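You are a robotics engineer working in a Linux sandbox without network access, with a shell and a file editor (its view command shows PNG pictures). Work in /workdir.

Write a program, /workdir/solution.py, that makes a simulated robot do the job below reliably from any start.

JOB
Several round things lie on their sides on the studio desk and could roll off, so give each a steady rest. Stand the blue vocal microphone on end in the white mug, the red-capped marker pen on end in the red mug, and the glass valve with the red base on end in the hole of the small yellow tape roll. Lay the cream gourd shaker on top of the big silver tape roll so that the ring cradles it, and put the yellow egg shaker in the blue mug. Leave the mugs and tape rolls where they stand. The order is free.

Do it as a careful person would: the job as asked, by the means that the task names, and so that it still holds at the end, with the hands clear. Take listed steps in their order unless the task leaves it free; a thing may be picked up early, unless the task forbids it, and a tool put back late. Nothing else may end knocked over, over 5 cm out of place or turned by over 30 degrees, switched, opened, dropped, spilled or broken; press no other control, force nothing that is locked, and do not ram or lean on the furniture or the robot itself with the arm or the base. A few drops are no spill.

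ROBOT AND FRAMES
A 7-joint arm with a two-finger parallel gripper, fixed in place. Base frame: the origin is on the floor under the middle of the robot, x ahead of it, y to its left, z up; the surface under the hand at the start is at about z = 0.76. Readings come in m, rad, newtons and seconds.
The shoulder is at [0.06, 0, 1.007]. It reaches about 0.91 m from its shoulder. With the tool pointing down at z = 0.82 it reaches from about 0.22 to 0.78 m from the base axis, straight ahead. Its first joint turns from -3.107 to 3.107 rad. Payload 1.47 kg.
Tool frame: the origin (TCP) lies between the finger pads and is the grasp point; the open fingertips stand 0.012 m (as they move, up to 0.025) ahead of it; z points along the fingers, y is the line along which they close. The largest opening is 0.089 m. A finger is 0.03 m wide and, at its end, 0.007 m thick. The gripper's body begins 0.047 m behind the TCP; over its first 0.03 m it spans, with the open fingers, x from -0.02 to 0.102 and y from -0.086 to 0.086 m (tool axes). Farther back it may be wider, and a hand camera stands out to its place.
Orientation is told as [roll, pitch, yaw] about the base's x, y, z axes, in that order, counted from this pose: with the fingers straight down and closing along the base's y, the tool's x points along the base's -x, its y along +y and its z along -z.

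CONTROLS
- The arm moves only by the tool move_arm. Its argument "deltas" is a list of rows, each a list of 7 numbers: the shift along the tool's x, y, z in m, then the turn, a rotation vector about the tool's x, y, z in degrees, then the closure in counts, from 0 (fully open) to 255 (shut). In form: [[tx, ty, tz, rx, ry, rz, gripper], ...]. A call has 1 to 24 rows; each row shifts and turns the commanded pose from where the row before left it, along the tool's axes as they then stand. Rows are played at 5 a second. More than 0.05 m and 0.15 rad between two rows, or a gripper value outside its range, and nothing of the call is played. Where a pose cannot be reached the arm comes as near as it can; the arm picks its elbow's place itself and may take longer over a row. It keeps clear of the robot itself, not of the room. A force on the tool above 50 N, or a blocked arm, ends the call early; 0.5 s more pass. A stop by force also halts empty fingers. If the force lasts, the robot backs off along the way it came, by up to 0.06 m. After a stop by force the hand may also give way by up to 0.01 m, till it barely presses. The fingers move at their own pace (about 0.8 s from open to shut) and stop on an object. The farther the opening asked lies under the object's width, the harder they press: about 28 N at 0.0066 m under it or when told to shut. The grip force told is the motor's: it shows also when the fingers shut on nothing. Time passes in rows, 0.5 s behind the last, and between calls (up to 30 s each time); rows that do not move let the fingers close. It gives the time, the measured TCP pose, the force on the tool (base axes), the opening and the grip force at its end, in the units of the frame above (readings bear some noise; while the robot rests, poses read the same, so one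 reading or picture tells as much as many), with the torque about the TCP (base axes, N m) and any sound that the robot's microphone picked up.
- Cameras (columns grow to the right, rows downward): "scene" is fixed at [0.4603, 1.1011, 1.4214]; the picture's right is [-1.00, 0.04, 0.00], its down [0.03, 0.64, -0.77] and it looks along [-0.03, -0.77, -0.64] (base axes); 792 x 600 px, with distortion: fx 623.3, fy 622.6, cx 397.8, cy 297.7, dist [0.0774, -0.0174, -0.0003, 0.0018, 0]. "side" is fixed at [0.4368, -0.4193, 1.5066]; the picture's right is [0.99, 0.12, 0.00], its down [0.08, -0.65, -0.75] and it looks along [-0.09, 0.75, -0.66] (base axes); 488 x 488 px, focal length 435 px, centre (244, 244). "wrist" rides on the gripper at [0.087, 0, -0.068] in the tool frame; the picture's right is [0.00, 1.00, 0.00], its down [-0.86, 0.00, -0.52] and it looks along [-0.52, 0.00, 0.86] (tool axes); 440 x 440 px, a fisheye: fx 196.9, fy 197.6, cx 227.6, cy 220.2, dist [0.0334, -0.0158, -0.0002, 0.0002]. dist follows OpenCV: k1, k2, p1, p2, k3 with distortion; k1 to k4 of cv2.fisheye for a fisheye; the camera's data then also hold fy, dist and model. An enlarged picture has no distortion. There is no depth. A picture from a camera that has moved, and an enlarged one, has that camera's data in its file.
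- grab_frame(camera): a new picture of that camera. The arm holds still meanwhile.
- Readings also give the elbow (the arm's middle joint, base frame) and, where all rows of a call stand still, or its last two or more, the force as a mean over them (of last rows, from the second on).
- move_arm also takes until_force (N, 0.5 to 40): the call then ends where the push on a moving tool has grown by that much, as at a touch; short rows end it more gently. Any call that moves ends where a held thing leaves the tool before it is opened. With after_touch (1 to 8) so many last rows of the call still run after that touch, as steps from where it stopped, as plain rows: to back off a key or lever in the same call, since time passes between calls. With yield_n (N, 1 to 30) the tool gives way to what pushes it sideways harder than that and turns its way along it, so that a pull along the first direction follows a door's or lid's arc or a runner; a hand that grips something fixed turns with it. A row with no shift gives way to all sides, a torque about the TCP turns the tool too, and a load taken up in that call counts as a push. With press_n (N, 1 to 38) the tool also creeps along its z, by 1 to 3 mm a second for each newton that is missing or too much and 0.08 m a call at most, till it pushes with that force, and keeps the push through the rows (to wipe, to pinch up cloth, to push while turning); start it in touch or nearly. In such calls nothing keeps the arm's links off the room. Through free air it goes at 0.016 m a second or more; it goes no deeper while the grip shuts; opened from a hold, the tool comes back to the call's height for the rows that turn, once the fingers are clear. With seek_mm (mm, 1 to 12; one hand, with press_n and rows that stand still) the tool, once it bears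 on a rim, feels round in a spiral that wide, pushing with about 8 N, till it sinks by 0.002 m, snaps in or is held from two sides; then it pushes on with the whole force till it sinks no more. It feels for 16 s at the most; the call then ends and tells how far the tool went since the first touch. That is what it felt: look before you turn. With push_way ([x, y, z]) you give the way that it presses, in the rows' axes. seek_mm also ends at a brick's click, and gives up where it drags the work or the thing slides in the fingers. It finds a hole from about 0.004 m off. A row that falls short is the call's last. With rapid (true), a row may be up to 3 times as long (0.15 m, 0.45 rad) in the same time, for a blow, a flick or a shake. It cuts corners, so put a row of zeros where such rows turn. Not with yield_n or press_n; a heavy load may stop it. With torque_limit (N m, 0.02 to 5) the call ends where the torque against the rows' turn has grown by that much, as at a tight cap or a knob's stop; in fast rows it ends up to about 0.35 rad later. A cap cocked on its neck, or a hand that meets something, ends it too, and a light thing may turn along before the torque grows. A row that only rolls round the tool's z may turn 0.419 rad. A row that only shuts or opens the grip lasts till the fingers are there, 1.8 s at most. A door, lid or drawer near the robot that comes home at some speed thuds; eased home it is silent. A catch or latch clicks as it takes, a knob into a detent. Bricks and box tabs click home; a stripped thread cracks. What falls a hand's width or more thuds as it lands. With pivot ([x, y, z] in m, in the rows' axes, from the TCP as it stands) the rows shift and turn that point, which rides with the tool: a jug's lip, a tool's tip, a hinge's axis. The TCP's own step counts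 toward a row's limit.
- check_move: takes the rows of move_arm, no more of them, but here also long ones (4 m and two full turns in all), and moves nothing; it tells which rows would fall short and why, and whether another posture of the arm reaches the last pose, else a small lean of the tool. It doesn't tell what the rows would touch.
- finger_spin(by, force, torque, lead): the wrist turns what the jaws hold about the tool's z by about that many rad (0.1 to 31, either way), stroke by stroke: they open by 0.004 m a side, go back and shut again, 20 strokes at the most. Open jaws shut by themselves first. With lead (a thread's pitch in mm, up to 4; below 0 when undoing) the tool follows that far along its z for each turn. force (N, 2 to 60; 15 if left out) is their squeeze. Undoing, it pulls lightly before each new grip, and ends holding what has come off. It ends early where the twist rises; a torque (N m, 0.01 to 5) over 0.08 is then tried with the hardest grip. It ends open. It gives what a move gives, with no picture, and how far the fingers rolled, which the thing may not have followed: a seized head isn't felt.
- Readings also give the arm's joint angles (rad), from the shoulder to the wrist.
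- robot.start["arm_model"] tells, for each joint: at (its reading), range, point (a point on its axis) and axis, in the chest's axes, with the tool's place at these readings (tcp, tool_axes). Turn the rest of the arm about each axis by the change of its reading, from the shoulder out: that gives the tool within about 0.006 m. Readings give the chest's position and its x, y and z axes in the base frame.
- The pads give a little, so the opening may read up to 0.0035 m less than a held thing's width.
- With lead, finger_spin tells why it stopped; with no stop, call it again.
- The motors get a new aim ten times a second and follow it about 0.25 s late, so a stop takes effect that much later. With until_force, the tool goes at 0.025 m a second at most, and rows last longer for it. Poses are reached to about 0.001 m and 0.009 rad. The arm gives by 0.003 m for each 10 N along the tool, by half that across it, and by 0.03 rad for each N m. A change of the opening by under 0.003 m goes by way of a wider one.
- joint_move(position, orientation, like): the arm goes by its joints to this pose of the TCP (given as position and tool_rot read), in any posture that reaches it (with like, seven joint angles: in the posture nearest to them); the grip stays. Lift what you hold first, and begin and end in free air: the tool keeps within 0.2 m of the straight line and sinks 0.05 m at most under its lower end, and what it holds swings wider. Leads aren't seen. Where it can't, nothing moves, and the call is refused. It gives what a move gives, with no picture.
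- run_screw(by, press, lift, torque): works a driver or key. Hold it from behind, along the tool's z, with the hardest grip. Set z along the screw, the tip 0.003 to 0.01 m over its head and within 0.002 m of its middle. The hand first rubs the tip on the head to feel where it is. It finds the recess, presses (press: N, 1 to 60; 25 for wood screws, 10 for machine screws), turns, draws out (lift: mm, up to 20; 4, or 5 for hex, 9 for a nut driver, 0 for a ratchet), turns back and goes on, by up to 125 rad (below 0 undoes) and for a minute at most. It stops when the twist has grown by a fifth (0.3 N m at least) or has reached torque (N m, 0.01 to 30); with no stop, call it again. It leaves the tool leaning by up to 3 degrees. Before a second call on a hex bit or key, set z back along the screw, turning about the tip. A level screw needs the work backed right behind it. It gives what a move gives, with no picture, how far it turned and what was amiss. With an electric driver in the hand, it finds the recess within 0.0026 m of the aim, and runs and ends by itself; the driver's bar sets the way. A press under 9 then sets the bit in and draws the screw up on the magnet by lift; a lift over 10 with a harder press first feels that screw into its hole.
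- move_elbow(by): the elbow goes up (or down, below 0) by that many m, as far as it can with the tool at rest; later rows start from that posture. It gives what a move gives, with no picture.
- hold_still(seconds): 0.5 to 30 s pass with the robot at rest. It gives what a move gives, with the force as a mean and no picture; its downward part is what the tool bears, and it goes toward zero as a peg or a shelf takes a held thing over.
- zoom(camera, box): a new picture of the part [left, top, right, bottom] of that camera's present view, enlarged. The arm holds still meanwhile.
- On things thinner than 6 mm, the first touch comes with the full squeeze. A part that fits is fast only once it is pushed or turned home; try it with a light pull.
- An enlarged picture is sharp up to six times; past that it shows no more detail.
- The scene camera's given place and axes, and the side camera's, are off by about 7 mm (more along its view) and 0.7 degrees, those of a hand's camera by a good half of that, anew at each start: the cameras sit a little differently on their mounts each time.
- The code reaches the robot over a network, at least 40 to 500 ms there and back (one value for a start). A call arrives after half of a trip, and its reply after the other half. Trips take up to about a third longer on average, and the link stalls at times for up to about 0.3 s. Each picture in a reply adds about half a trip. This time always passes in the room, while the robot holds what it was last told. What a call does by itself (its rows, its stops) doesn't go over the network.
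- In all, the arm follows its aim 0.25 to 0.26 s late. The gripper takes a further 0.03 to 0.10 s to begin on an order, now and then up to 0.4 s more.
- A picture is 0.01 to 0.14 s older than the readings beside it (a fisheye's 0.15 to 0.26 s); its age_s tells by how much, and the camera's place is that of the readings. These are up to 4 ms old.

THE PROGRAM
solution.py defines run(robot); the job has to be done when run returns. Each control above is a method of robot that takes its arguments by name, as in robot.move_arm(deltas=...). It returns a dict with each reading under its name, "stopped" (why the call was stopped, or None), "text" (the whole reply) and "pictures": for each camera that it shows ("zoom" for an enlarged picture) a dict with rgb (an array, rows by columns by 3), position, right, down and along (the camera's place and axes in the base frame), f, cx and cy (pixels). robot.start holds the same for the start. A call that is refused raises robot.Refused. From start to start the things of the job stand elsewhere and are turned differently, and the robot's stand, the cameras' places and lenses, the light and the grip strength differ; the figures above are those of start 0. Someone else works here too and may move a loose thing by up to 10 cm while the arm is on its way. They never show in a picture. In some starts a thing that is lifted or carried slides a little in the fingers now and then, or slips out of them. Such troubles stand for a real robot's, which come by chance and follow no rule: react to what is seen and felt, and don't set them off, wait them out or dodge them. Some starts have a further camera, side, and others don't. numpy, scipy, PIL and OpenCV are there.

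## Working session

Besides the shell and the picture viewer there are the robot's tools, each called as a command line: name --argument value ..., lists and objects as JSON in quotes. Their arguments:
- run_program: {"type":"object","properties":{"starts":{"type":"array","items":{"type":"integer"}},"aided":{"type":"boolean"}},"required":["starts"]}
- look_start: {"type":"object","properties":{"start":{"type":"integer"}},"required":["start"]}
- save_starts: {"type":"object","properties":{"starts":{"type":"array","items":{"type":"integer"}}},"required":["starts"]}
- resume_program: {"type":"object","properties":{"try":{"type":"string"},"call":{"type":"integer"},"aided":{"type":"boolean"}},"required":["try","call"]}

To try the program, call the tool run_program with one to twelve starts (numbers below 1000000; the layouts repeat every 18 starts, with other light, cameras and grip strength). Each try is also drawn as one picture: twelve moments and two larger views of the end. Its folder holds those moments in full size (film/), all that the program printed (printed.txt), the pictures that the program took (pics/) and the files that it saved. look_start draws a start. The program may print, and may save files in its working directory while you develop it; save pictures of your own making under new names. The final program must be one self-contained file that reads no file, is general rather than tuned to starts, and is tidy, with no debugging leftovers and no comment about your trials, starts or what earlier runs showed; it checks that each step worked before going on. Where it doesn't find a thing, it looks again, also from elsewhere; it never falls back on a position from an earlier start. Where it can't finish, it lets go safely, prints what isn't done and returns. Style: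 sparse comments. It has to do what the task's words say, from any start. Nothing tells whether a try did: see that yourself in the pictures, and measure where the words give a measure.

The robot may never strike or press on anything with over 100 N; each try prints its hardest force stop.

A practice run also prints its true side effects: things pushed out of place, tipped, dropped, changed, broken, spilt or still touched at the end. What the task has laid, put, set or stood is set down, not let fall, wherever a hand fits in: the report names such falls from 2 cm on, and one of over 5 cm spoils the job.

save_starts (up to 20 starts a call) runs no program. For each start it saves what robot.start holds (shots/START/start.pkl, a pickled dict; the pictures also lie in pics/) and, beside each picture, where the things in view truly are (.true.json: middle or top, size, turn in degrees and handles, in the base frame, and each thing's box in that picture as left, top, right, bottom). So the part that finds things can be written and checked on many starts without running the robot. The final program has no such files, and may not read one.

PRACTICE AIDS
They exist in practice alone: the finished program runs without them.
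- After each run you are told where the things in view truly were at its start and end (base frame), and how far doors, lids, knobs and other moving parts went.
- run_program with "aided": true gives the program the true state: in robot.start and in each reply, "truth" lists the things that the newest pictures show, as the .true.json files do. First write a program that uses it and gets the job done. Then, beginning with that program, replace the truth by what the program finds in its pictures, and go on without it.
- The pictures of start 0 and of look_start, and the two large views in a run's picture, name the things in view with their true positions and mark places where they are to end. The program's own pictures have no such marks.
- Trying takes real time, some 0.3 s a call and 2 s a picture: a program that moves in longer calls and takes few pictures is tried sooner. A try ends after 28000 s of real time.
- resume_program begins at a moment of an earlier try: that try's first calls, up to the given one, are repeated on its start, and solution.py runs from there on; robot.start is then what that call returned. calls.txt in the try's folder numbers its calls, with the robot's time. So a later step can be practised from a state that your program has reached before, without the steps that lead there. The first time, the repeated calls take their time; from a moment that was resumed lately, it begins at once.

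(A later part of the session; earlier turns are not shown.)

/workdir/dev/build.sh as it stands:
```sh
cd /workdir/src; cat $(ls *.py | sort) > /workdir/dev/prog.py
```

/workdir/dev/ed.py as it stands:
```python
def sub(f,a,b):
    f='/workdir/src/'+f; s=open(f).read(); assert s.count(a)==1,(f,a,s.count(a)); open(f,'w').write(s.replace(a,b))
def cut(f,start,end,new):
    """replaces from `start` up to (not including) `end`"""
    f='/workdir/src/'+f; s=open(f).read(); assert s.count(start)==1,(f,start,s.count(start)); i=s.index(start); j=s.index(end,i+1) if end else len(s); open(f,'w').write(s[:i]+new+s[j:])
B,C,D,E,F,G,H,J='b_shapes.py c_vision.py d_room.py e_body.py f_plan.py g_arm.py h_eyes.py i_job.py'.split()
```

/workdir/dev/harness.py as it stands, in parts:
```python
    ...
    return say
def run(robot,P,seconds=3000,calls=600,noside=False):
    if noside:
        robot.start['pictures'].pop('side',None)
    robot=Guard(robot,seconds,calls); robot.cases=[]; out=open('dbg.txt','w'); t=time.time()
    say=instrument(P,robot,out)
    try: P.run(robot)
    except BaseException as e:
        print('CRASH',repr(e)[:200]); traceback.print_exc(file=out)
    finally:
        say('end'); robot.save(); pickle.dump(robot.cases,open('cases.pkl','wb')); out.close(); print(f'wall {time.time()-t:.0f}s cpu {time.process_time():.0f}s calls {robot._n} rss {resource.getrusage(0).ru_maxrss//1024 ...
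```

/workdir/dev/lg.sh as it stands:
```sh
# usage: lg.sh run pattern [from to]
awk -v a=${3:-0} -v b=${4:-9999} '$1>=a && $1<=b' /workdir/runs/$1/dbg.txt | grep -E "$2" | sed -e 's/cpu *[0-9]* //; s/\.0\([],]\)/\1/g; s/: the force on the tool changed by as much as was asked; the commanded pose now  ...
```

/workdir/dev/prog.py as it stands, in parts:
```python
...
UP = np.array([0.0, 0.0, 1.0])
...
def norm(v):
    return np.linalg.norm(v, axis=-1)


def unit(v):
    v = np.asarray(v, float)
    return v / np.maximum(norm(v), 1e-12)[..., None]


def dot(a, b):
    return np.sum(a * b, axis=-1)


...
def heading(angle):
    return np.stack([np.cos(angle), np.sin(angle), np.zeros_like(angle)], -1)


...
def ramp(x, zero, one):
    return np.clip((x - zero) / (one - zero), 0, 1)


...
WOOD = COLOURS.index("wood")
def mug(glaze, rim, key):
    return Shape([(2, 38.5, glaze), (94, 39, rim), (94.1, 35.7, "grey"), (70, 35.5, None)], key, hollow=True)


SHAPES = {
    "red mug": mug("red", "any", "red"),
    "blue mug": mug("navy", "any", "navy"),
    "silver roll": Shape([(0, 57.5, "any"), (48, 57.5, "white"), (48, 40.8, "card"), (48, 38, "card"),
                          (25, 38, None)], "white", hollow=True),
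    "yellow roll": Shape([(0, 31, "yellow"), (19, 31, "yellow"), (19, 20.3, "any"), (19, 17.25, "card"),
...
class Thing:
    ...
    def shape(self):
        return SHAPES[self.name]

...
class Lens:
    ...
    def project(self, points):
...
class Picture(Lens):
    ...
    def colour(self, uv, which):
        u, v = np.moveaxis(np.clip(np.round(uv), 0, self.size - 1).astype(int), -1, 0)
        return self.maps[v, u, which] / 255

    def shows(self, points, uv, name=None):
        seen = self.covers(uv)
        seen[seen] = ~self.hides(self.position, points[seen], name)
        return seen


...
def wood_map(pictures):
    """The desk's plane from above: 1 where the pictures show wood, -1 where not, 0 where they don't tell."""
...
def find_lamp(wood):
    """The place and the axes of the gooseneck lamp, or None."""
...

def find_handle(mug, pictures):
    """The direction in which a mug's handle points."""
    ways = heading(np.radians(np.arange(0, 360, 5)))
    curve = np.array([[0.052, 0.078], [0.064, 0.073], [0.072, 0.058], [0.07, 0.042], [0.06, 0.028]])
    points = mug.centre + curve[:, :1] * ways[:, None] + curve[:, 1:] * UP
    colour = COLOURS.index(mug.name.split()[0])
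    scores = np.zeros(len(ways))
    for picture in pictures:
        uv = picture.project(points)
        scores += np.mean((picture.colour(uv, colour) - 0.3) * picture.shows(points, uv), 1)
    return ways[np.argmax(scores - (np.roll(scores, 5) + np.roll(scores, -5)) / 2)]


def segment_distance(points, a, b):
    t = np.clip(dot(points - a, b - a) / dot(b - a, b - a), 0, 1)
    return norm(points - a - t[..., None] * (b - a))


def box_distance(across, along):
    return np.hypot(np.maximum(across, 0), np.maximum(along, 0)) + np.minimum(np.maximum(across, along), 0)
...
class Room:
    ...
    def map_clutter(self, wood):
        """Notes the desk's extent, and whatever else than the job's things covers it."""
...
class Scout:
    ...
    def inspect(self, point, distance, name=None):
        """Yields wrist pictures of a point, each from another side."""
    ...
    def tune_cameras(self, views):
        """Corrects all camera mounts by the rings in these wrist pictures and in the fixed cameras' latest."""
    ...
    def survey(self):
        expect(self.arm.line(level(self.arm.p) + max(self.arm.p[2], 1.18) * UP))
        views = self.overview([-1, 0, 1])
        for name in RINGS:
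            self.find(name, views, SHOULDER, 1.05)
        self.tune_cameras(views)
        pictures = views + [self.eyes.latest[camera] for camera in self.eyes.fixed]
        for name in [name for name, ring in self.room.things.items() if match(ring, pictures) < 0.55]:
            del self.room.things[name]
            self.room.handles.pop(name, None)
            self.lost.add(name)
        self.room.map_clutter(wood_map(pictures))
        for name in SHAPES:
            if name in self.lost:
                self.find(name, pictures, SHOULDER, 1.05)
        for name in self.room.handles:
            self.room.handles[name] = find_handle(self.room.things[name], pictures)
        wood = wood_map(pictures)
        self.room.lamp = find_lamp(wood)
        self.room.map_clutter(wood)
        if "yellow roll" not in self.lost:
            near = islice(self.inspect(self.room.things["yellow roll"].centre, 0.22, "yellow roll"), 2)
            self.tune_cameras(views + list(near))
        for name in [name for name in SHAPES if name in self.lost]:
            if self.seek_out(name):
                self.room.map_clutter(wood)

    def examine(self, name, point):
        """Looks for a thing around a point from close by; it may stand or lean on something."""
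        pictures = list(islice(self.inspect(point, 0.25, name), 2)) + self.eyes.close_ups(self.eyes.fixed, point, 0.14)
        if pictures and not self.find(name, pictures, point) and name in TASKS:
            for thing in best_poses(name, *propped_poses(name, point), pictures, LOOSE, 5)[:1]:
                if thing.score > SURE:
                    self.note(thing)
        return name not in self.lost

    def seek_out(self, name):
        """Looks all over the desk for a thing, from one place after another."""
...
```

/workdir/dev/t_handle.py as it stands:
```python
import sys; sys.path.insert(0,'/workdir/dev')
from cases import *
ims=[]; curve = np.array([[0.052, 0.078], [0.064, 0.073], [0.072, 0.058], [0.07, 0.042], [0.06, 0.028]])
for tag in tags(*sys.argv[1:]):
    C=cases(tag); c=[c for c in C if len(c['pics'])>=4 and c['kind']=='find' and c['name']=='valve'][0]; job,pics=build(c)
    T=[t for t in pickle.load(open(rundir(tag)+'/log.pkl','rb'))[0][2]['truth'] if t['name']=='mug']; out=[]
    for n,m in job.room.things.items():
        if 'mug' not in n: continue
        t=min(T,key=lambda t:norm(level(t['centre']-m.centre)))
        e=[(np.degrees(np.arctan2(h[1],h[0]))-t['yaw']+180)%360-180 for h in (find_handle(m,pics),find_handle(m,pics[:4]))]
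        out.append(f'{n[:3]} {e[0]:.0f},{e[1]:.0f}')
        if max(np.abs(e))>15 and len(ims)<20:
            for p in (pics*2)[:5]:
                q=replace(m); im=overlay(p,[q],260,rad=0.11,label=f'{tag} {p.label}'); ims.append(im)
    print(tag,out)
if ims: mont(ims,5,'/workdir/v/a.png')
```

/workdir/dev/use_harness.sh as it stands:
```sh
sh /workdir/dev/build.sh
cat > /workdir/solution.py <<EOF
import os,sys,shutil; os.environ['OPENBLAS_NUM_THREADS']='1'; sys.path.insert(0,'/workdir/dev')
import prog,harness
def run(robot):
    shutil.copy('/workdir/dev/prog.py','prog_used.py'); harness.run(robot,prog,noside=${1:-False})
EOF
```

View /workdir/v/a.png

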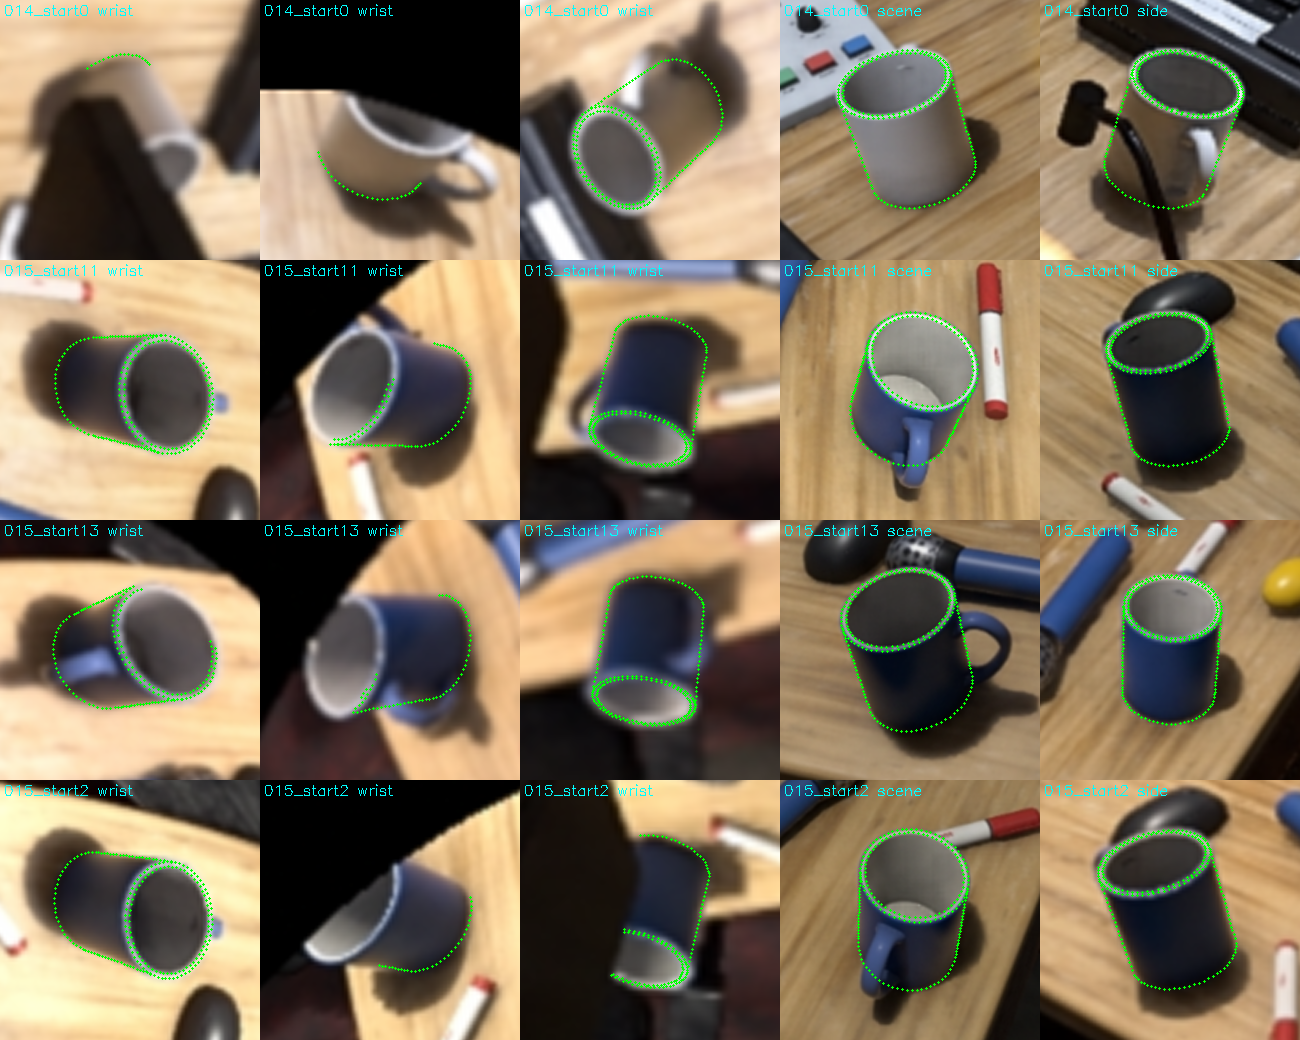

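```bash
cd /workdir; export OPENBLAS_NUM_THREADS=1; python - <<'E'
import sys; sys.path.insert(0,'/workdir/dev')
from ed import *
cut(D,"def find_handle(","def segment_distance(",'''def find_handle(mug, pictures):
    """The direction in which a mug's handle points: it shows as a narrow arc that differs from both its sides."""
    ways = heading(np.radians(np.arange(0, 360, 4)))[:, None]
    angles = np.radians(np.linspace(-55, 80, 10))[:, None]
    points = mug.centre + (0.045 + 0.026 * np.cos(angles)) * ways + (0.051 + 0.027 * np.sin(angles)) * UP
    tangents = np.gradient(points, axis=1)
    scores = np.zeros(len(ways))
    for picture in pictures:
        across = 0.01 * unit(np.cross(tangents, points - picture.position))
        uv = picture.project(points)
        middle, left, right = (cv2.remap(picture.rgb, picture.project(points + k * across).astype(np.float32), None,
                                         cv2.INTER_LINEAR) for k in (0, 1, -1))
        ridge = np.sqrt(np.maximum(dot(middle - left, middle - right), 0)) / (norm(middle + left + right) / 3 + 30)
        glaze = picture.colour(uv, mug.shape.key) + 1 - picture.colour(uv, WOOD)
        scores += np.mean((glaze * ramp(ridge, 0.03, 0.3) - 0.3) * picture.shows(points, uv), 1)
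    return ways[np.argmax(scores + 0.5 * (np.roll(scores, 1) + np.roll(scores, -1))), 0]


''')
E
sh dev/build.sh; python dev/t_handle.py 014 015 016
```

```text
014_start0 ['red -1,3', 'blu -1,-1', 'whi 87,87']
014_start1 ['red 3,3', 'whi -4,0', 'blu -1,-1']
015_start11 ['red -0,-0', 'whi -3,1', 'blu 3,3']
015_start13 ['red -3,1', 'blu 1,1', 'whi 4,4']
015_start2 ['red -0,-4', 'whi 12,16']
015_start3 ['red 2,2', 'blu 1,1', 'whi -2,-2']
015_start5 ['red 0,0', 'blu 0,-4', 'whi 2,2']
015_start7 ['red -1,-1', 'whi -3,17', 'blu 1,5']
016_start13 ['red -3,1', 'blu 1,1', 'whi 4,4']
016_start2 ['red 4,-4', 'whi -1,-1', 'blu -4,12']
016_start5 ['red 0,0', 'whi 2,2', 'blu 0,-4']
016_start7 ['red -1,-1', 'whi -3,1', 'blu 1,5']
```

```bash
cd /workdir; export OPENBLAS_NUM_THREADS=1; python - <<'E'
import sys; sys.path.insert(0,'/workdir/dev')
from ed import *
cut(J,"        for name in self.room.handles:\n","    def examine(",'''        wood = wood_map(pictures)
        self.room.lamp = find_lamp(wood)
        self.room.map_clutter(wood)
        if "yellow roll" not in self.lost:
            near = list(islice(self.inspect(self.room.things["yellow roll"].centre, 0.22, "yellow roll"), 2))
            self.tune_cameras(views + near)
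            pictures += near
        for name in self.room.handles:
            self.room.handles[name] = find_handle(self.room.things[name], pictures)
        for name in [name for name in SHAPES if name in self.lost]:
            if self.seek_out(name):
                self.room.map_clutter(wood)

''')
s=open('/workdir/dev/harness.py').read()
s=s.replace("seconds=3000,calls=600","seconds=6000,calls=600")
open('/workdir/dev/harness.py','w').write(s)
E
sh dev/use_harness.sh; free -m
```

```text
               total        used        free      shared  buff/cache   available
Mem:            3987         353        3415          13         441        3633
Swap:              0           0           0
```

run_program --starts '[4,6,8,9,10,12,15,16,17,32]' --aided true

```text
start 4: the program ran to its end; ended at 331 s after 191 calls; force stops 0; side effects: none; picture: runs/017_start4/film.png
truly, at the start (base frame, m): gourd shaker middle [0.779, -0.021, 0.795], turned 88.0 degrees; duct tape middle [0.609, 0.047, 0.784], turned 67.0 degrees; egg shaker middle [0.42, 0.194, 0.781], turned -29.0 degrees; mug middle [0.33, 0.396, 0.807], turned 90.0 degrees; marker pen middle [0.273, 0.23, 0.769], turned 91.0 degrees; mug middle [0.452, -0.11, 0.807], turned -172.0 degrees; vocal microphone middle [0.526, 0.312, 0.784], turned -113.0 degrees; mug middle [0.745, 0.345, 0.807], turned -43.0 degrees; amplifier valve middle [0.451, 0.063, 0.775], turned -157.0 degrees; insulating tape middle [0.61, 0.178, 0.769], turned -90.0 degrees
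truly, at the end (base frame, m): gourd shaker middle [0.61, 0.044, 0.842], turned 96.0 degrees; duct tape middle [0.609, 0.047, 0.784], turned 67.0 degrees; egg shaker middle [0.328, 0.378, 0.788], turned -5.0 degrees; mug middle [0.33, 0.396, 0.807], turned 91.0 degrees; marker pen middle [0.468, -0.109, 0.834], turned -56.0 degrees; mug middle [0.452, -0.11, 0.807], turned -172.0 degrees; vocal microphone middle [0.733, 0.357, 0.872], turned 150.0 degrees; mug middle [0.745, 0.345, 0.807], turned -43.0 degrees; amplifier valve middle [0.61, 0.176, 0.807], turned 53.0 degrees; insulating tape middle [0.61, 0.178, 0.769], turned -90.0 degrees
truly, parts that move: keyboard c six key turns from 0 (shut) to 2 (open) degrees: -0 at the start, -0 to -0 on the way, -0 at the end; keyboard b five key turns from 0 (shut) to 2 (open) degrees: -0 at the start, -0 to -0 on the way, -0 at the end; keyboard a five key turns from 0 (shut) to 2 (open) degrees: -0 at the start, -0 to -0 on the way, -0 at the end; keyboard a sharp five key turns from 0 (shut) to 2 (open) degrees: -0 at the start, -0 to -0 on the way, -0 at the end; keyboard g five key turns from 0 (shut) to 2 (open) degrees: -0 at the start, -0 to -0 on the way, -0 at the end; transport remote save button slides from 0 (shut) to 4 (open) mm: -0 at the start, -0 to -0 on the way, -0 at the end; transport remote record button slides from 0 (shut) to 4 (open) mm: -0 at the start, -0 to -0 on the way, -0 at the end; transport remote tempo knob turns from 0 (shut) to 270 (open) degrees: 180 at the start, 180 to 180 on the way, 180 at the end
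/workdir/dev/harness.py:36: UserWarning: Gimbal lock detected. Setting third angle to zero since it is not possible to uniquely determine all angles.
  try: res=f(self,*a,**k)
All five things are at rest.
wall 856s cpu 108s calls 191 rss 219MB

start 6: the program ran to its end; ended at 374 s after 223 calls; force stops 0; side effects: none; picture: runs/017_start6/film.png
truly, at the start (base frame, m): gourd shaker middle [0.783, 0.087, 0.795], turned -135.0 degrees; duct tape middle [0.409, 0.192, 0.784], turned -46.0 degrees; egg shaker middle [0.217, 0.351, 0.781], turned -87.0 degrees; mug middle [0.55, 0.655, 0.807], turned 92.0 degrees; marker pen middle [0.404, 0.55, 0.769], turned 123.0 degrees; mug middle [0.295, 0.295, 0.807], turned -135.0 degrees; vocal microphone middle [0.583, 0.527, 0.784], turned -45.0 degrees; mug middle [0.745, 0.281, 0.807], turned 113.0 degrees; amplifier valve middle [0.244, 0.426, 0.775], turned -140.0 degrees; insulating tape middle [0.573, 0.337, 0.769], turned 0.0 degrees
truly, at the end (base frame, m): gourd shaker middle [0.41, 0.197, 0.842], turned -108.0 degrees; duct tape middle [0.409, 0.192, 0.784], turned -46.0 degrees; egg shaker middle [0.554, 0.632, 0.788], turned 164.0 degrees; mug middle [0.55, 0.653, 0.807], turned 94.0 degrees; marker pen middle [0.294, 0.242, 0.834], turned -56.0 degrees; mug middle [0.281, 0.233, 0.807], turned -136.0 degrees; vocal microphone middle [0.752, 0.269, 0.872], turned 0.0 degrees; mug middle [0.737, 0.286, 0.807], turned 112.0 degrees; amplifier valve middle [0.573, 0.339, 0.807], turned 54.0 degrees; insulating tape middle [0.573, 0.338, 0.769], turned 0.0 degrees
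truly, parts that move: right gooseneck lamp switch turns from 0 (shut) to 38 (open) degrees: 38 at the start, 38 to 38 on the way, 38 at the end; desk writing board slides from 0 (shut) to 320 (open) mm: 0 at the start, 0 to 0 on the way, 0 at the end; keyboard c six key turns from 0 (shut) to 2 (open) degrees: -0 at the start, -0 to -0 on the way, -0 at the end; keyboard b five key turns from 0 (shut) to 2 (open) degrees: -0 at the start, -0 to -0 on the way, -0 at the end; keyboard a five key turns from 0 (shut) to 2 (open) degrees: -0 at the start, -0 to -0 on the way, -0 at the end; keyboard a sharp five key turns from 0 (shut) to 2 (open) degrees: -0 at the start, -0 to -0 on the way, -0 at the end; transport remote save button slides from 0 (shut) to 4 (open) mm: -0 at the start, -0 to -0 on the way, -0 at the end; transport remote record button slides from 0 (shut) to 4 (open) mm: -0 at the start, -0 to -0 on the way, -0 at the end
REFUSED joint_move it found no way there; nothing moved
Trouble: the held thing left the tool; the commanded pose is now the measured one
All five things are at rest.
wall 1008s cpu 127s calls 223 rss 221MB

start 8: the program ran to its end; ended at 341 s after 184 calls; force stops 0; side effects: none; picture: runs/017_start8/film.png
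truly, at the start (base frame, m): gourd shaker middle [0.436, -0.443, 0.795], turned -122.0 degrees; duct tape middle [0.46, -0.261, 0.784], turned -108.0 degrees; egg shaker middle [0.354, 0.052, 0.781], turned -69.0 degrees; mug middle [0.818, 0.114, 0.807], turned 0.0 degrees; marker pen middle [0.595, 0.078, 0.769], turned -69.0 degrees; mug middle [0.347, -0.091, 0.807], turned 6.0 degrees; vocal microphone middle [0.755, -0.096, 0.784], turned 167.0 degrees; mug middle [0.759, -0.385, 0.807], turned 36.0 degrees; amplifier valve middle [0.501, 0.003, 0.775], turned -42.0 degrees; insulating tape middle [0.594, -0.212, 0.769], turned -12.0 degrees
truly, at the end (base frame, m): gourd shaker middle [0.461, -0.262, 0.843], turned -132.0 degrees; duct tape middle [0.459, -0.262, 0.784], turned -108.0 degrees; egg shaker middle [0.802, 0.117, 0.788], turned -85.0 degrees; mug middle [0.818, 0.114, 0.807], turned -1.0 degrees; marker pen middle [0.328, -0.093, 0.834], turned -165.0 degrees; mug middle [0.347, -0.091, 0.807], turned 6.0 degrees; vocal microphone middle [0.746, -0.395, 0.872], turned 14.0 degrees; mug middle [0.759, -0.385, 0.807], turned 36.0 degrees; amplifier valve middle [0.594, -0.212, 0.807], turned -6.0 degrees; insulating tape middle [0.594, -0.212, 0.769], turned -12.0 degrees
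truly, parts that move: desk writing board slides from 0 (shut) to 320 (open) mm: 0 at the start, 0 to 0 on the way, 0 at the end; transport remote save button slides from 0 (shut) to 4 (open) mm: -0 at the start, -0 to -0 on the way, -0 at the end; transport remote record button slides from 0 (shut) to 4 (open) mm: -0 at the start, -0 to -0 on the way, -0 at the end; transport remote tempo knob turns from 0 (shut) to 270 (open) degrees: 180 at the start, 180 to 180 on the way, 180 at the end; transport remote play button slides from 0 (shut) to 4 (open) mm: -0 at the start, -0 to -0 on the way, -0 at the end; transport remote stop button slides from 0 (shut) to 4 (open) mm: -0 at the start, -0 to -0 on the way, -0 at the end; keyboard c six key turns from 0 (shut) to 2 (open) degrees: -0 at the start, -0 to -0 on the way, -0 at the end; keyboard b five key turns from 0 (shut) to 2 (open) degrees: -0 at the start, -0 to -0 on the way, -0 at the end
REFUSED joint_move it found no way there; nothing moved
All five things are at rest.
wall 889s cpu 119s calls 184 rss 214MB

start 9: the program ran to its end; ended at 338 s after 198 calls; force stops 0; side effects: none; picture: runs/017_start9/film.png
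truly, at the start (base frame, m): gourd shaker middle [0.475, 0.133, 0.795], turned 14.0 degrees; duct tape middle [0.567, -0.024, 0.784], turned 138.0 degrees; egg shaker middle [0.27, 0.502, 0.781], turned 89.0 degrees; mug middle [0.542, 0.615, 0.807], turned 45.0 degrees; marker pen middle [0.368, 0.577, 0.769], turned 155.0 degrees; mug middle [0.365, 0.228, 0.807], turned 56.0 degrees; vocal microphone middle [0.628, 0.456, 0.784], turned -147.0 degrees; mug middle [0.769, 0.313, 0.807], turned 78.0 degrees; amplifier valve middle [0.395, 0.396, 0.775], turned -180.0 degrees; insulating tape middle [0.586, 0.262, 0.769], turned -135.0 degrees
truly, at the end (base frame, m): gourd shaker middle [0.568, -0.023, 0.842], turned -133.0 degrees; duct tape middle [0.567, -0.024, 0.784], turned 138.0 degrees; egg shaker middle [0.523, 0.608, 0.788], turned 130.0 degrees; mug middle [0.539, 0.612, 0.807], turned 43.0 degrees; marker pen middle [0.351, 0.212, 0.834], turned -116.0 degrees; mug middle [0.365, 0.228, 0.807], turned 56.0 degrees; vocal microphone middle [0.76, 0.302, 0.872], turned 70.0 degrees; mug middle [0.769, 0.313, 0.807], turned 78.0 degrees; amplifier valve middle [0.587, 0.263, 0.807], turned 30.0 degrees; insulating tape middle [0.586, 0.262, 0.769], turned -135.0 degrees
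truly, parts that move: transport remote save button slides from 0 (shut) to 4 (open) mm: -0 at the start, -0 to -0 on the way, -0 at the end; keyboard c six key turns from 0 (shut) to 2 (open) degrees: -0 at the start, -0 to -0 on the way, -0 at the end; transport remote record button slides from 0 (shut) to 4 (open) mm: -0 at the start, -0 to -0 on the way, -0 at the end; keyboard b five key turns from 0 (shut) to 2 (open) degrees: -0 at the start, -0 to -0 on the way, -0 at the end; transport remote play button slides from 0 (shut) to 4 (open) mm: -0 at the start, -0 to -0 on the way, -0 at the end; transport remote tempo knob turns from 0 (shut) to 270 (open) degrees: 180 at the start, 180 to 180 on the way, 180 at the end; right gooseneck lamp switch turns from 0 (shut) to 38 (open) degrees: 38 at the start, 38 to 38 on the way, 38 at the end; transport remote stop button slides from 0 (shut) to 4 (open) mm: -0 at the start, -0 to -0 on the way, -0 at the end
REFUSED joint_move it found no way there; nothing moved
All five things are at rest.
wall 910s cpu 112s calls 198 rss 220MB

start 10: the program ran to its end; ended at 370 s after 207 calls; force stops 0; side effects: none; picture: runs/017_start10/film.png
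truly, at the start (base frame, m): gourd shaker middle [0.634, 0.025, 0.795], turned -158.0 degrees; duct tape middle [0.45, 0.126, 0.784], turned -28.0 degrees; egg shaker middle [0.234, 0.473, 0.781], turned -135.0 degrees; mug middle [0.509, 0.694, 0.807], turned 156.0 degrees; marker pen middle [0.356, 0.557, 0.769], turned -108.0 degrees; mug middle [0.253, 0.324, 0.807], turned -68.0 degrees; vocal microphone middle [0.653, 0.547, 0.784], turned -154.0 degrees; mug middle [0.74, 0.363, 0.807], turned 167.0 degrees; amplifier valve middle [0.43, 0.4, 0.775], turned 6.0 degrees; insulating tape middle [0.556, 0.333, 0.769], turned -101.0 degrees
truly, at the end (base frame, m): gourd shaker middle [0.449, 0.126, 0.843], turned -120.0 degrees; duct tape middle [0.45, 0.126, 0.784], turned -28.0 degrees; egg shaker middle [0.535, 0.681, 0.793], turned 151.0 degrees; mug middle [0.509, 0.694, 0.807], turned 155.0 degrees; marker pen middle [0.247, 0.341, 0.834], turned 160.0 degrees; mug middle [0.253, 0.324, 0.807], turned -68.0 degrees; vocal microphone middle [0.752, 0.362, 0.872], turned 91.0 degrees; mug middle [0.74, 0.363, 0.807], turned 167.0 degrees; amplifier valve middle [0.556, 0.333, 0.807], turned 55.0 degrees; insulating tape middle [0.556, 0.333, 0.769], turned -101.0 degrees
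truly, parts that move: right gooseneck lamp switch turns from 0 (shut) to 38 (open) degrees: 38 at the start, 38 to 38 on the way, 38 at the end; desk writing board slides from 0 (shut) to 320 (open) mm: 0 at the start, 0 to 0 on the way, 0 at the end; keyboard c six key turns from 0 (shut) to 2 (open) degrees: -0 at the start, -0 to -0 on the way, -0 at the end; keyboard b five key turns from 0 (shut) to 2 (open) degrees: -0 at the start, -0 to -0 on the way, -0 at the end; transport remote save button slides from 0 (shut) to 4 (open) mm: -0 at the start, -0 to -0 on the way, -0 at the end; transport remote record button slides from 0 (shut) to 4 (open) mm: -0 at the start, -0 to -0 on the way, -0 at the end; transport remote tempo knob turns from 0 (shut) to 270 (open) degrees: 180 at the start, 180 to 180 on the way, 180 at the end; transport remote play button slides from 0 (shut) to 4 (open) mm: -0 at the start, -0 to -0 on the way, -0 at the end
Trouble: no good way to take the microphone
Trouble: no good way to take the microphone
All five things are at rest.
wall 940s cpu 122s calls 207 rss 222MB

start 12: the program ran to its end; ended at 686 s after 359 calls; force stops 0; side effects: none; picture: runs/017_start12/film.png
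truly, at the start (base frame, m): gourd shaker middle [0.677, 0.158, 0.795], turned 51.0 degrees; duct tape middle [0.412, 0.158, 0.784], turned -98.0 degrees; egg shaker middle [0.078, 0.465, 0.781], turned 170.0 degrees; mug middle [0.49, 0.667, 0.807], turned 45.0 degrees; marker pen middle [0.256, 0.563, 0.769], turned -69.0 degrees; mug middle [0.27, 0.228, 0.807], turned -125.0 degrees; vocal microphone middle [0.525, 0.476, 0.784], turned -131.0 degrees; mug middle [0.716, 0.377, 0.807], turned -75.0 degrees; amplifier valve middle [0.406, 0.397, 0.775], turned 152.0 degrees; insulating tape middle [0.534, 0.315, 0.769], turned -135.0 degrees; right gooseneck lamp switch middle [0.597, -0.01, 0.789], turned to 38.0 degrees (shut 0.0, open 38.0)
truly, at the end (base frame, m): gourd shaker middle [0.411, 0.158, 0.843], turned 59.0 degrees; duct tape middle [0.412, 0.159, 0.784], turned -98.0 degrees; egg shaker middle [0.483, 0.653, 0.788], turned 157.0 degrees; mug middle [0.488, 0.665, 0.807], turned 45.0 degrees; marker pen middle [0.28, 0.241, 0.834], turned -88.0 degrees; mug middle [0.27, 0.228, 0.807], turned -125.0 degrees; vocal microphone middle [0.695, 0.402, 0.872], turned 64.0 degrees; mug middle [0.716, 0.377, 0.807], turned -75.0 degrees; amplifier valve middle [0.522, 0.333, 0.807], turned 78.0 degrees; insulating tape middle [0.522, 0.332, 0.769], turned -137.0 degrees
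truly, parts that move: right gooseneck lamp switch turns from 0 (shut) to 38 (open) degrees: 38 at the start, 38 to 38 on the way, 38 at the end; transport remote save button slides from 0 (shut) to 4 (open) mm: -0 at the start, -0 to -0 on the way, -0 at the end; transport remote tempo knob turns from 0 (shut) to 270 (open) degrees: 180 at the start, 180 to 180 on the way, 180 at the end; transport remote record button slides from 0 (shut) to 4 (open) mm: -0 at the start, -0 to -0 on the way, -0 at the end; desk writing board slides from 0 (shut) to 320 (open) mm: 0 at the start, 0 to 0 on the way, 0 at the end; keyboard c six key turns from 0 (shut) to 2 (open) degrees: -0 at the start, -0 to -0 on the way, -0 at the end; transport remote play button slides from 0 (shut) to 4 (open) mm: -0 at the start, -0 to -0 on the way, -0 at the end; transport remote stop button slides from 0 (shut) to 4 (open) mm: -0 at the start, -0 to -0 on the way, -0 at the end
Trouble: the valve is not seen at rest
Trouble: no good way to take the valve
Trouble: the valve does not go into the yellow roll
REFUSED joint_move it found no way there; nothing moved
All five things are at rest.
wall 1659s cpu 175s calls 359 rss 225MB

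start 15: the program ran to its end; ended at 327 s after 178 calls; force stops 0; side effects: none; picture: runs/017_start15/film.png
truly, at the start (base frame, m): gourd shaker middle [0.697, 0.011, 0.795], turned 65.0 degrees; duct tape middle [0.489, 0.036, 0.784], turned 115.0 degrees; egg shaker middle [0.251, 0.377, 0.781], turned 95.0 degrees; mug middle [0.551, 0.605, 0.807], turned 45.0 degrees; marker pen middle [0.437, 0.522, 0.769], turned -7.0 degrees; mug middle [0.331, 0.196, 0.807], turned 27.0 degrees; vocal microphone middle [0.557, 0.402, 0.784], turned 145.0 degrees; mug middle [0.783, 0.304, 0.807], turned 106.0 degrees; amplifier valve middle [0.362, 0.337, 0.775], turned -112.0 degrees; insulating tape middle [0.595, 0.253, 0.769], turned -135.0 degrees; right gooseneck lamp switch middle [0.703, -0.116, 0.789], turned to 38.0 degrees (shut 0.0, open 38.0)
truly, at the end (base frame, m): gourd shaker middle [0.489, 0.036, 0.843], turned 83.0 degrees; duct tape middle [0.489, 0.036, 0.784], turned 115.0 degrees; egg shaker middle [0.54, 0.593, 0.788], turned 125.0 degrees; mug middle [0.551, 0.605, 0.807], turned 45.0 degrees; marker pen middle [0.317, 0.187, 0.834], turned -101.0 degrees; mug middle [0.331, 0.196, 0.807], turned 27.0 degrees; vocal microphone middle [0.782, 0.293, 0.872], turned 54.0 degrees; mug middle [0.783, 0.304, 0.807], turned 106.0 degrees; amplifier valve middle [0.594, 0.254, 0.807], turned 59.0 degrees; insulating tape middle [0.595, 0.253, 0.769], turned -135.0 degrees
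truly, parts that move: right gooseneck lamp switch turns from 0 (shut) to 38 (open) degrees: 38 at the start, 38 to 38 on the way, 38 at the end; transport remote save button slides from 0 (shut) to 4 (open) mm: -0 at the start, -0 to -0 on the way, -0 at the end; transport remote record button slides from 0 (shut) to 4 (open) mm: -0 at the start, -0 to -0 on the way, -0 at the end; transport remote tempo knob turns from 0 (shut) to 270 (open) degrees: 180 at the start, 180 to 180 on the way, 180 at the end; transport remote play button slides from 0 (shut) to 4 (open) mm: -0 at the start, -0 to -0 on the way, -0 at the end; transport remote stop button slides from 0 (shut) to 4 (open) mm: -0 at the start, -0 to -0 on the way, -0 at the end; keyboard c six key turns from 0 (shut) to 2 (open) degrees: -0 at the start, -0 to -0 on the way, -0 at the end; keyboard b five key turns from 0 (shut) to 2 (open) degrees: -0 at the start, -0 to -0 on the way, -0 at the end
All five things are at rest.
wall 856s cpu 123s calls 178 rss 198MB

start 16: the program ran to its end; ended at 417 s after 249 calls; force stops 0; side effects: none; picture: runs/017_start16/film.png
truly, at the start (base frame, m): gourd shaker middle [0.807, 0.054, 0.795], turned -76.0 degrees; duct tape middle [0.424, 0.112, 0.784], turned -72.0 degrees; egg shaker middle [0.135, 0.383, 0.781], turned -14.0 degrees; mug middle [0.465, 0.692, 0.807], turned 45.0 degrees; marker pen middle [0.364, 0.593, 0.769], turned -119.0 degrees; mug middle [0.327, 0.263, 0.807], turned 34.0 degrees; vocal microphone middle [0.496, 0.583, 0.784], turned 128.0 degrees; mug middle [0.68, 0.259, 0.807], turned -69.0 degrees; amplifier valve middle [0.339, 0.432, 0.775], turned 80.0 degrees; insulating tape middle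 [0.615, 0.371, 0.769], turned -51.0 degrees; right gooseneck lamp switch middle [0.668, -0.081, 0.789], turned to 38.0 degrees (shut 0.0, open 38.0)
truly, at the end (base frame, m): gourd shaker middle [0.425, 0.112, 0.843], turned -144.0 degrees; duct tape middle [0.424, 0.112, 0.784], turned -72.0 degrees; egg shaker middle [0.447, 0.681, 0.788], turned -35.0 degrees; mug middle [0.465, 0.692, 0.807], turned 45.0 degrees; marker pen middle [0.304, 0.269, 0.833], turned 103.0 degrees; mug middle [0.326, 0.262, 0.807], turned 32.0 degrees; vocal microphone middle [0.67, 0.274, 0.872], turned 138.0 degrees; mug middle [0.68, 0.259, 0.807], turned -69.0 degrees; amplifier valve middle [0.617, 0.339, 0.807], turned 42.0 degrees; insulating tape middle [0.617, 0.339, 0.769], turned -49.0 degrees
truly, parts that move: right gooseneck lamp switch turns from 0 (shut) to 38 (open) degrees: 38 at the start, 38 to 38 on the way, 38 at the end; desk writing board slides from 0 (shut) to 320 (open) mm: 0 at the start, 0 to 0 on the way, 0 at the end; keyboard c six key turns from 0 (shut) to 2 (open) degrees: -0 at the start, -0 to -0 on the way, -0 at the end; keyboard b five key turns from 0 (shut) to 2 (open) degrees: -0 at the start, -0 to -0 on the way, -0 at the end; transport remote save button slides from 0 (shut) to 4 (open) mm: -0 at the start, -0 to -0 on the way, -0 at the end; keyboard a sharp five key turns from 0 (shut) to 2 (open) degrees: -0 at the start, -0 to -0 on the way, -0 at the end; transport remote record button slides from 0 (shut) to 4 (open) mm: -0 at the start, -0 to -0 on the way, -0 at the end; transport remote play button slides from 0 (shut) to 4 (open) mm: -0 at the start, -0 to -0 on the way, -0 at the end
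Trouble: the held thing left the tool; the commanded pose is now the measured one
Trouble: no good way to take the microphone
All five things are at rest.
wall 1098s cpu 141s calls 249 rss 219MB

start 17: the program ran to its end; ended at 357 s after 189 calls; force stops 0; side effects: none; picture: runs/017_start17/film.png
truly, at the start (base frame, m): gourd shaker middle [0.701, 0.153, 0.795], turned 4.0 degrees; duct tape middle [0.504, -0.001, 0.784], turned 153.0 degrees; egg shaker middle [0.159, 0.401, 0.781], turned -54.0 degrees; mug middle [0.56, 0.587, 0.807], turned 14.0 degrees; marker pen middle [0.401, 0.511, 0.769], turned -10.0 degrees; mug middle [0.314, 0.275, 0.807], turned 17.0 degrees; vocal microphone middle [0.577, 0.416, 0.784], turned -29.0 degrees; mug middle [0.788, 0.33, 0.807], turned 17.0 degrees; amplifier valve middle [0.432, 0.332, 0.775], turned -135.0 degrees; insulating tape middle [0.573, 0.276, 0.769], turned -135.0 degrees; right gooseneck lamp switch middle [0.668, -0.081, 0.789], turned to 38.0 degrees (shut 0.0, open 38.0)
truly, at the end (base frame, m): gourd shaker middle [0.504, -0.003, 0.843], turned -12.0 degrees; duct tape middle [0.503, -0.001, 0.784], turned 153.0 degrees; egg shaker middle [0.544, 0.579, 0.788], turned 139.0 degrees; mug middle [0.556, 0.585, 0.807], turned 12.0 degrees; marker pen middle [0.293, 0.271, 0.834], turned -73.0 degrees; mug middle [0.314, 0.275, 0.807], turned 17.0 degrees; vocal microphone middle [0.769, 0.326, 0.872], turned 66.0 degrees; mug middle [0.788, 0.33, 0.807], turned 17.0 degrees; amplifier valve middle [0.572, 0.277, 0.807], turned 30.0 degrees; insulating tape middle [0.572, 0.276, 0.769], turned -135.0 degrees
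truly, parts that move: right gooseneck lamp switch turns from 0 (shut) to 38 (open) degrees: 38 at the start, 38 to 38 on the way, 38 at the end; desk writing board slides from 0 (shut) to 320 (open) mm: 0 at the start, 0 to 0 on the way, 0 at the end; keyboard c six key turns from 0 (shut) to 2 (open) degrees: -0 at the start, -0 to -0 on the way, -0 at the end; transport remote save button slides from 0 (shut) to 4 (open) mm: -0 at the start, -0 to -0 on the way, -0 at the end; keyboard b five key turns from 0 (shut) to 2 (open) degrees: -0 at the start, -0 to -0 on the way, -0 at the end; transport remote record button slides from 0 (shut) to 4 (open) mm: -0 at the start, -0 to -0 on the way, -0 at the end; transport remote tempo knob turns from 0 (shut) to 270 (open) degrees: 180 at the start, 180 to 180 on the way, 180 at the end; transport remote play button slides from 0 (shut) to 4 (open) mm: -0 at the start, -0 to -0 on the way, -0 at the end
All five things are at rest.
wall 914s cpu 120s calls 189 rss 215MB

start 32: the program ran to its end; ended at 552 s after 307 calls; force stops 2, the hardest at 59 N; side effects: duct tape was pushed out of place; picture: runs/017_start32/film.png
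truly, at the start (base frame, m): gourd shaker middle [0.607, 0.192, 0.795], turned 94.0 degrees; duct tape middle [0.45, 0.103, 0.784], turned -161.0 degrees; egg shaker middle [0.344, 0.568, 0.781], turned 5.0 degrees; mug middle [0.489, 0.682, 0.807], turned 20.0 degrees; marker pen middle [0.412, 0.52, 0.769], turned 58.0 degrees; mug middle [0.329, 0.298, 0.807], turned 122.0 degrees; vocal microphone middle [0.557, 0.529, 0.784], turned -58.0 degrees; mug middle [0.753, 0.383, 0.807], turned 118.0 degrees; amplifier valve middle [0.409, 0.388, 0.775], turned 130.0 degrees; insulating tape middle [0.554, 0.337, 0.769], turned 26.0 degrees; right gooseneck lamp switch middle [0.668, -0.081, 0.789], turned to 38.0 degrees (shut 0.0, open 38.0)
truly, at the end (base frame, m): gourd shaker middle [0.535, 0.212, 0.842], turned -119.0 degrees; duct tape middle [0.534, 0.211, 0.784], turned -108.0 degrees; egg shaker middle [0.472, 0.681, 0.788], turned -11.0 degrees; mug middle [0.489, 0.683, 0.807], turned 20.0 degrees; marker pen middle [0.339, 0.284, 0.834], turned -52.0 degrees; mug middle [0.329, 0.298, 0.807], turned 122.0 degrees; vocal microphone middle [0.761, 0.37, 0.872], turned 30.0 degrees; mug middle [0.753, 0.383, 0.807], turned 118.0 degrees; amplifier valve middle [0.554, 0.337, 0.807], turned 58.0 degrees; insulating tape middle [0.554, 0.337, 0.769], turned 26.0 degrees
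truly, parts that move: right gooseneck lamp switch turns from 0 (shut) to 38 (open) degrees: 38 at the start, 38 to 38 on the way, 38 at the end; desk writing board slides from 0 (shut) to 320 (open) mm: 0 at the start, 0 to 0 on the way, 0 at the end; keyboard c six key turns from 0 (shut) to 2 (open) degrees: -0 at the start, -0 to -0 on the way, -0 at the end; keyboard b five key turns from 0 (shut) to 2 (open) degrees: -0 at the start, -0 to -0 on the way, -0 at the end; keyboard a five key turns from 0 (shut) to 2 (open) degrees: -0 at the start, -0 to -0 on the way, -0 at the end; keyboard a sharp five key turns from 0 (shut) to 2 (open) degrees: -0 at the start, -0 to -0 on the way, -0 at the end; transport remote save button slides from 0 (shut) to 4 (open) mm: -0 at the start, -0 to -0 on the way, -0 at the end; transport remote record button slides from 0 (shut) to 4 (open) mm: -0 at the start, -0 to -0 on the way, -0 at the end
Trouble: stopped in row 1: the force on the tool passed its limit at 59 N (the readings are from after the stop); the commanded pose is now the measured one
Trouble: the way to the gourd is blocked
Trouble: the way to the pen is blocked
Trouble: the way to the pen is blocked
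Trouble: the microphone is gone from its place
Trouble: the microphone is gone from its place
Trouble: the held thing left the tool; the commanded pose is now the measured one
All five things are at rest.
wall 1435s cpu 213s calls 307 rss 223MB
```

```bash
cd /workdir; python dev/slides.py 017; sh dev/lg.sh 017_start32 . 10 125 | cut -c1-160; grep handles runs/017_start*/dbg.txt | sed 's/.*handles//'
```

```text
017_start10 
017_start12 89 pen joint d[-2,2,3] down[0.8,-0.0,0.7] F28; 130 microphone move_ d[-3,-1,-2] down[-0.9,-0.0,0.5] F28
017_start15 
017_start16 92 MOVED marker 58; 129 microphone joint d[-177,-77,-5] down[-0.8,-0.3,0.5] F17
017_start17 
017_start32 54 gourd joint d[8,0,42] down[-0.0,-0.0,1.0] F20; 57 gourd move_ d[-1,0,5] down[-0.0,-0.0,1.0] F12; 58 gourd hold_ d[1,0,3] down[-0.0,-0.0,1.0] F20; 59 gourd joint d[7,-1,6] down[-0.0,-0.0,1.0] F6
017_start4 
017_start6 121 microphone move_ d[-5,0,24] down[-0.3,-0.0,1.0] F28; 123 microphone move_ d[-8,0,10] down[-0.1,-0.3,0.9] F27; 126 microphone joint d[156,-83,136] down[0.9,-0.2,0.4] F23; 145 microphone joint d[6,-1,1] down[0.8,-0.3,0.5] F28
017_start8 
017_start9 
 10   13.3s find red mug n3 True 0.49 at [342,279] err[3,-3,0]
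 10   13.3s find blue mug n3 True 0.48 at [468,671] err[-3,-5,0]
 10   13.3s find silver roll n3 True 0.46 at [453,111] err[3,8,-0]
 10   13.3s find yellow roll n3 True 0.59 at [557,333] err[3,-4,0]
 10   13.3s find white mug n3 True 0.51 at [756,364] err[-6,-2,0]
 10   13.3s find microphone n5 True 0.69 at [556,527] err[-1,-2,-3] yaw -148/-148 elev 3/tilt0 z[0.759,0.808]
 10   13.3s find gourd n5 True 0.68 at [607,193] err[0,1,0] yaw 95/94 elev -0/tilt0 z[0.76,0.83]
 10   13.3s find egg n5 True 0.92 at [345,568] err[1,-0,0] yaw -84/-85 elev 0/tilt0 z[0.76,0.803]
 10   13.3s find pen n5 True 0.76 at [412,518] err[0,-2,0] yaw 57/58 elev 0/tilt0 z[0.76,0.778]
 10   13.3s find valve n5 True 0.61 at [409,386] err[0,-2,0] yaw 40/40 elev -0/tilt0 z[0.76,0.791]
 16   52.2s survey {'scene': [1.3,1,-16.7,-2.7,5.6,-13],'wrist': [-2.7,2.3,-0.9,0.5,-7.1,-1.3],'side': [-1.2,-0.9,-0.3,1.5,-3,-0.5]} lamp [675,-95] 
 18   66.6s choose egg final cost0.0 tilt0 pitch-0 s-4 w68 [1.1,0.7,0,1.4,-0,1.1,-0.6]
 21   67.8s find egg n2 True 0.67 at [344,569] err[0,1,0] yaw -83/-85 elev 0/tilt0 z[0.76,0.803]
 25   76.5s picked egg w45.8 [-4.5,0,16.1]
 28   80.6s carry placings cost2.3 tilt26 to go [-0,-0,1] w45.8 [1,0.9,0,1,0,0.8,-0]
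 32   81.8s gauge egg 0.79 [0.8,0.38,0.83] moved [-1,-0.1,1.8] 0.6deg err[1,0,-1] yaw -120/-123 elev -25/tilt25 z[0.88,0.942] w45.8
 32   81.8s find blue mug n3 True 0.52 at [472,677] err[1,2,0]
 33   86.0s carry placings cost2.3 tilt26 to go [-0,-0,1] w45.8 [1,0.9,0,1,0,0.8,-0]
 35   93.4s   stopped: stopped in row 22 [0.1,-1,0.5]
 35   93.4s lower short -9.4 [0.1,-1,0.5] stopped in row 22
 40   98.4s let go
 44   99.6s at_rest egg n3 True True 0.50 off[2,7,28] err[2,3,0] yaw 96/-101 elev -1/tilt36 z[0.758,0.819]
 46  114.6s choose gourd final cost0.1 tilt0 pitch0 s1 w89 [0.3,0.5,0,1.7,-0,1,-1.3]
 49  115.8s find gourd n2 True 0.44 at [608,191] err[1,-1,0] yaw 97/94 elev 0/tilt0 z[0.76,0.83]
 53  126.5s picked gourd w71.0 [-1,-0,3.7]
 57  131.9s   stopped: stopped in row 1: the force on the tool passed its limit at 59 N (the readings are from after the stop); the commanded pose is now the me
 57  131.9s carry TROUBLE stopped in row 1: the force on the tool passed its limit at 59 N (the readings are from after the stop); the commanded pose is now the
 59  136.4s travel TROUBLE the force on the tool passed its limit at 59 N (the readings are from after the stop); the commanded pose is now the measured one
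 61  141.9s freed
 66  146.3s find gourd n3 True 0.49 at [477,219] err[-38,12,-45] yaw 140/139 elev -0/tilt8 z[0.796,0.885]
 66  146.3s sought ('gourd',) True
 68  169.7s choose gourd final cost0.3 tilt0 pitch0 s15 w89 [0.5,0.1,0,2.2,-0,0.8,1.2]
 71  170.8s find gourd n2 False 0.49 at [477,219] err[-38,15,-45] yaw 140/141 elev -0/tilt7 z[0.797,0.884]
 74  170.8s find gourd n3 True 0.44 at [492,210] err[-23,6,-45] yaw 141/141 elev 0/tilt7 z[0.797,0.884]
 74  170.8s find silver roll n2 False 0.69 at [450,104] err[-74,-92,0]
 74  170.8s find gourd n2 True 0.27 at [493,206] err[-22,2,-45] yaw 143/141 elev 0/tilt7 z[0.797,0.884]
 76  199.6s choose gourd final cost0.5 tilt0 pitch-0 s28 w89 [0.5,0.1,0,2.2,-0,0.8,1.1]
 79  200.8s find gourd n2 True 0.25 at [492,203] err[-24,2,-46] yaw 145/141 elev 0/tilt5 z[0.799,0.882]
 79  200.8s find silver roll n2 False 0.69 at [450,104] err[-74,-92,0]
 79  200.8s find gourd n2 True 0.25 at [492,203] err[-24,2,-46] yaw 145/141 elev 0/tilt5 z[0.799,0.882]
 81  209.1s   stopped: stopped in row 11 [-0.9,-0.9,0.8]
 83  211.1s pick_up TROUBLE the way to the gourd is blocked
 84  213.3s freed
 87  223.4s choose pen final cost0.0 tilt10 pitch-10 s-50 w41 [1,0.3,-0,2,0,0.6,-0]
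 90  224.6s find pen n2 False 0.76 at [412,518] err[0,-2,0] yaw 57/58 elev 0/tilt0 z[0.76,0.778]
 93  224.6s find pen n3 True 0.25 at [412,520] err[0,-0,-0] yaw 58/58 elev 0/tilt0 z[0.76,0.778]
 93  224.6s find pen n2 False 0.25 at [412,520] err[0,-0,-0] yaw 58/58 elev 0/tilt0 z[0.76,0.778]
 95  232.6s   stopped: stopped in row 8 [-0.1,0,0.9]
 97  234.5s pick_up TROUBLE the way to the pen is blocked
 98  236.7s freed
103  240.1s find pen n3 True 0.77 at [412,520] err[-0,-0,-0] yaw 57/58 elev 0/tilt0 z[0.76,0.778]
103  240.1s sought ('pen',) True
105  250.6s choose pen final cost0.0 tilt10 pitch-10 s-50 w41 [1,0.3,-0,2,0,0.6,-0]
108  251.8s find pen n2 False 0.77 at [412,520] err[-0,-0,-0] yaw 57/58 elev 0/tilt0 z[0.76,0.778]
111  251.8s find pen n3 True 0.22 at [413,520] err[1,-0,-0] yaw 58/58 elev 0/tilt0 z[0.76,0.778]
111  251.8s find pen n2 False 0.22 at [413,520] err[1,-0,-0] yaw 58/58 elev 0/tilt0 z[0.76,0.778]
111  251.8s find valve n2 True 0.23 at [409,382] err[-0,-6,0] yaw 43/40 elev -0/tilt0 z[0.76,0.791]
113  261.2s   stopped: stopped in row 8 [0.1,0.5,0.6]
115  263.1s pick_up TROUBLE the way to the pen is blocked
116  265.3s freed
118  271.8s choose microphone final cost0.0 tilt17 pitch20 s26 w56 [0.9,0.6,-0,1.6,-0.1,0.6,0.4]
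121  273.0s find microphone n2 False 0.69 at [556,527] err[-10,10,-2] yaw -148/-147 elev 3/tilt36 z[0.749,0.817]
124  273.0s find microphone n3 False 0.69 at [556,527] err[-10,10,-2] yaw -148/-147 elev 3/tilt36 z[0.749,0.817]
124  273.0s pick_up TROUBLE the microphone is gone from its place
125  280.7s freed
 [(-64, -68.0), (152, 156.0), (164, 167.0)]
 [(-124, -125.0), (44, 45.0), (-72, -75.0)]
 [(28, 27.0), (44, 45.0), (104, 106.0)]
 [(36, 34.0), (48, 45.0), (-68, -69.0)]
 [(16, 17.0), (16, 14.0), (16, 17.0)]
 [(120, 122.0), (20, 20.0), (116, 118.0)]
 [(-172, -172.0), (92, 90.0), (-40, -43.0)]
 [(-136, -135.0), (92, 92.0), (112, 113.0)]
 [(4, 6.0), (0, 0.0), (32, 36.0)]
 [(56, 56.0), (76, 78.0), (44, 45.0)]
```

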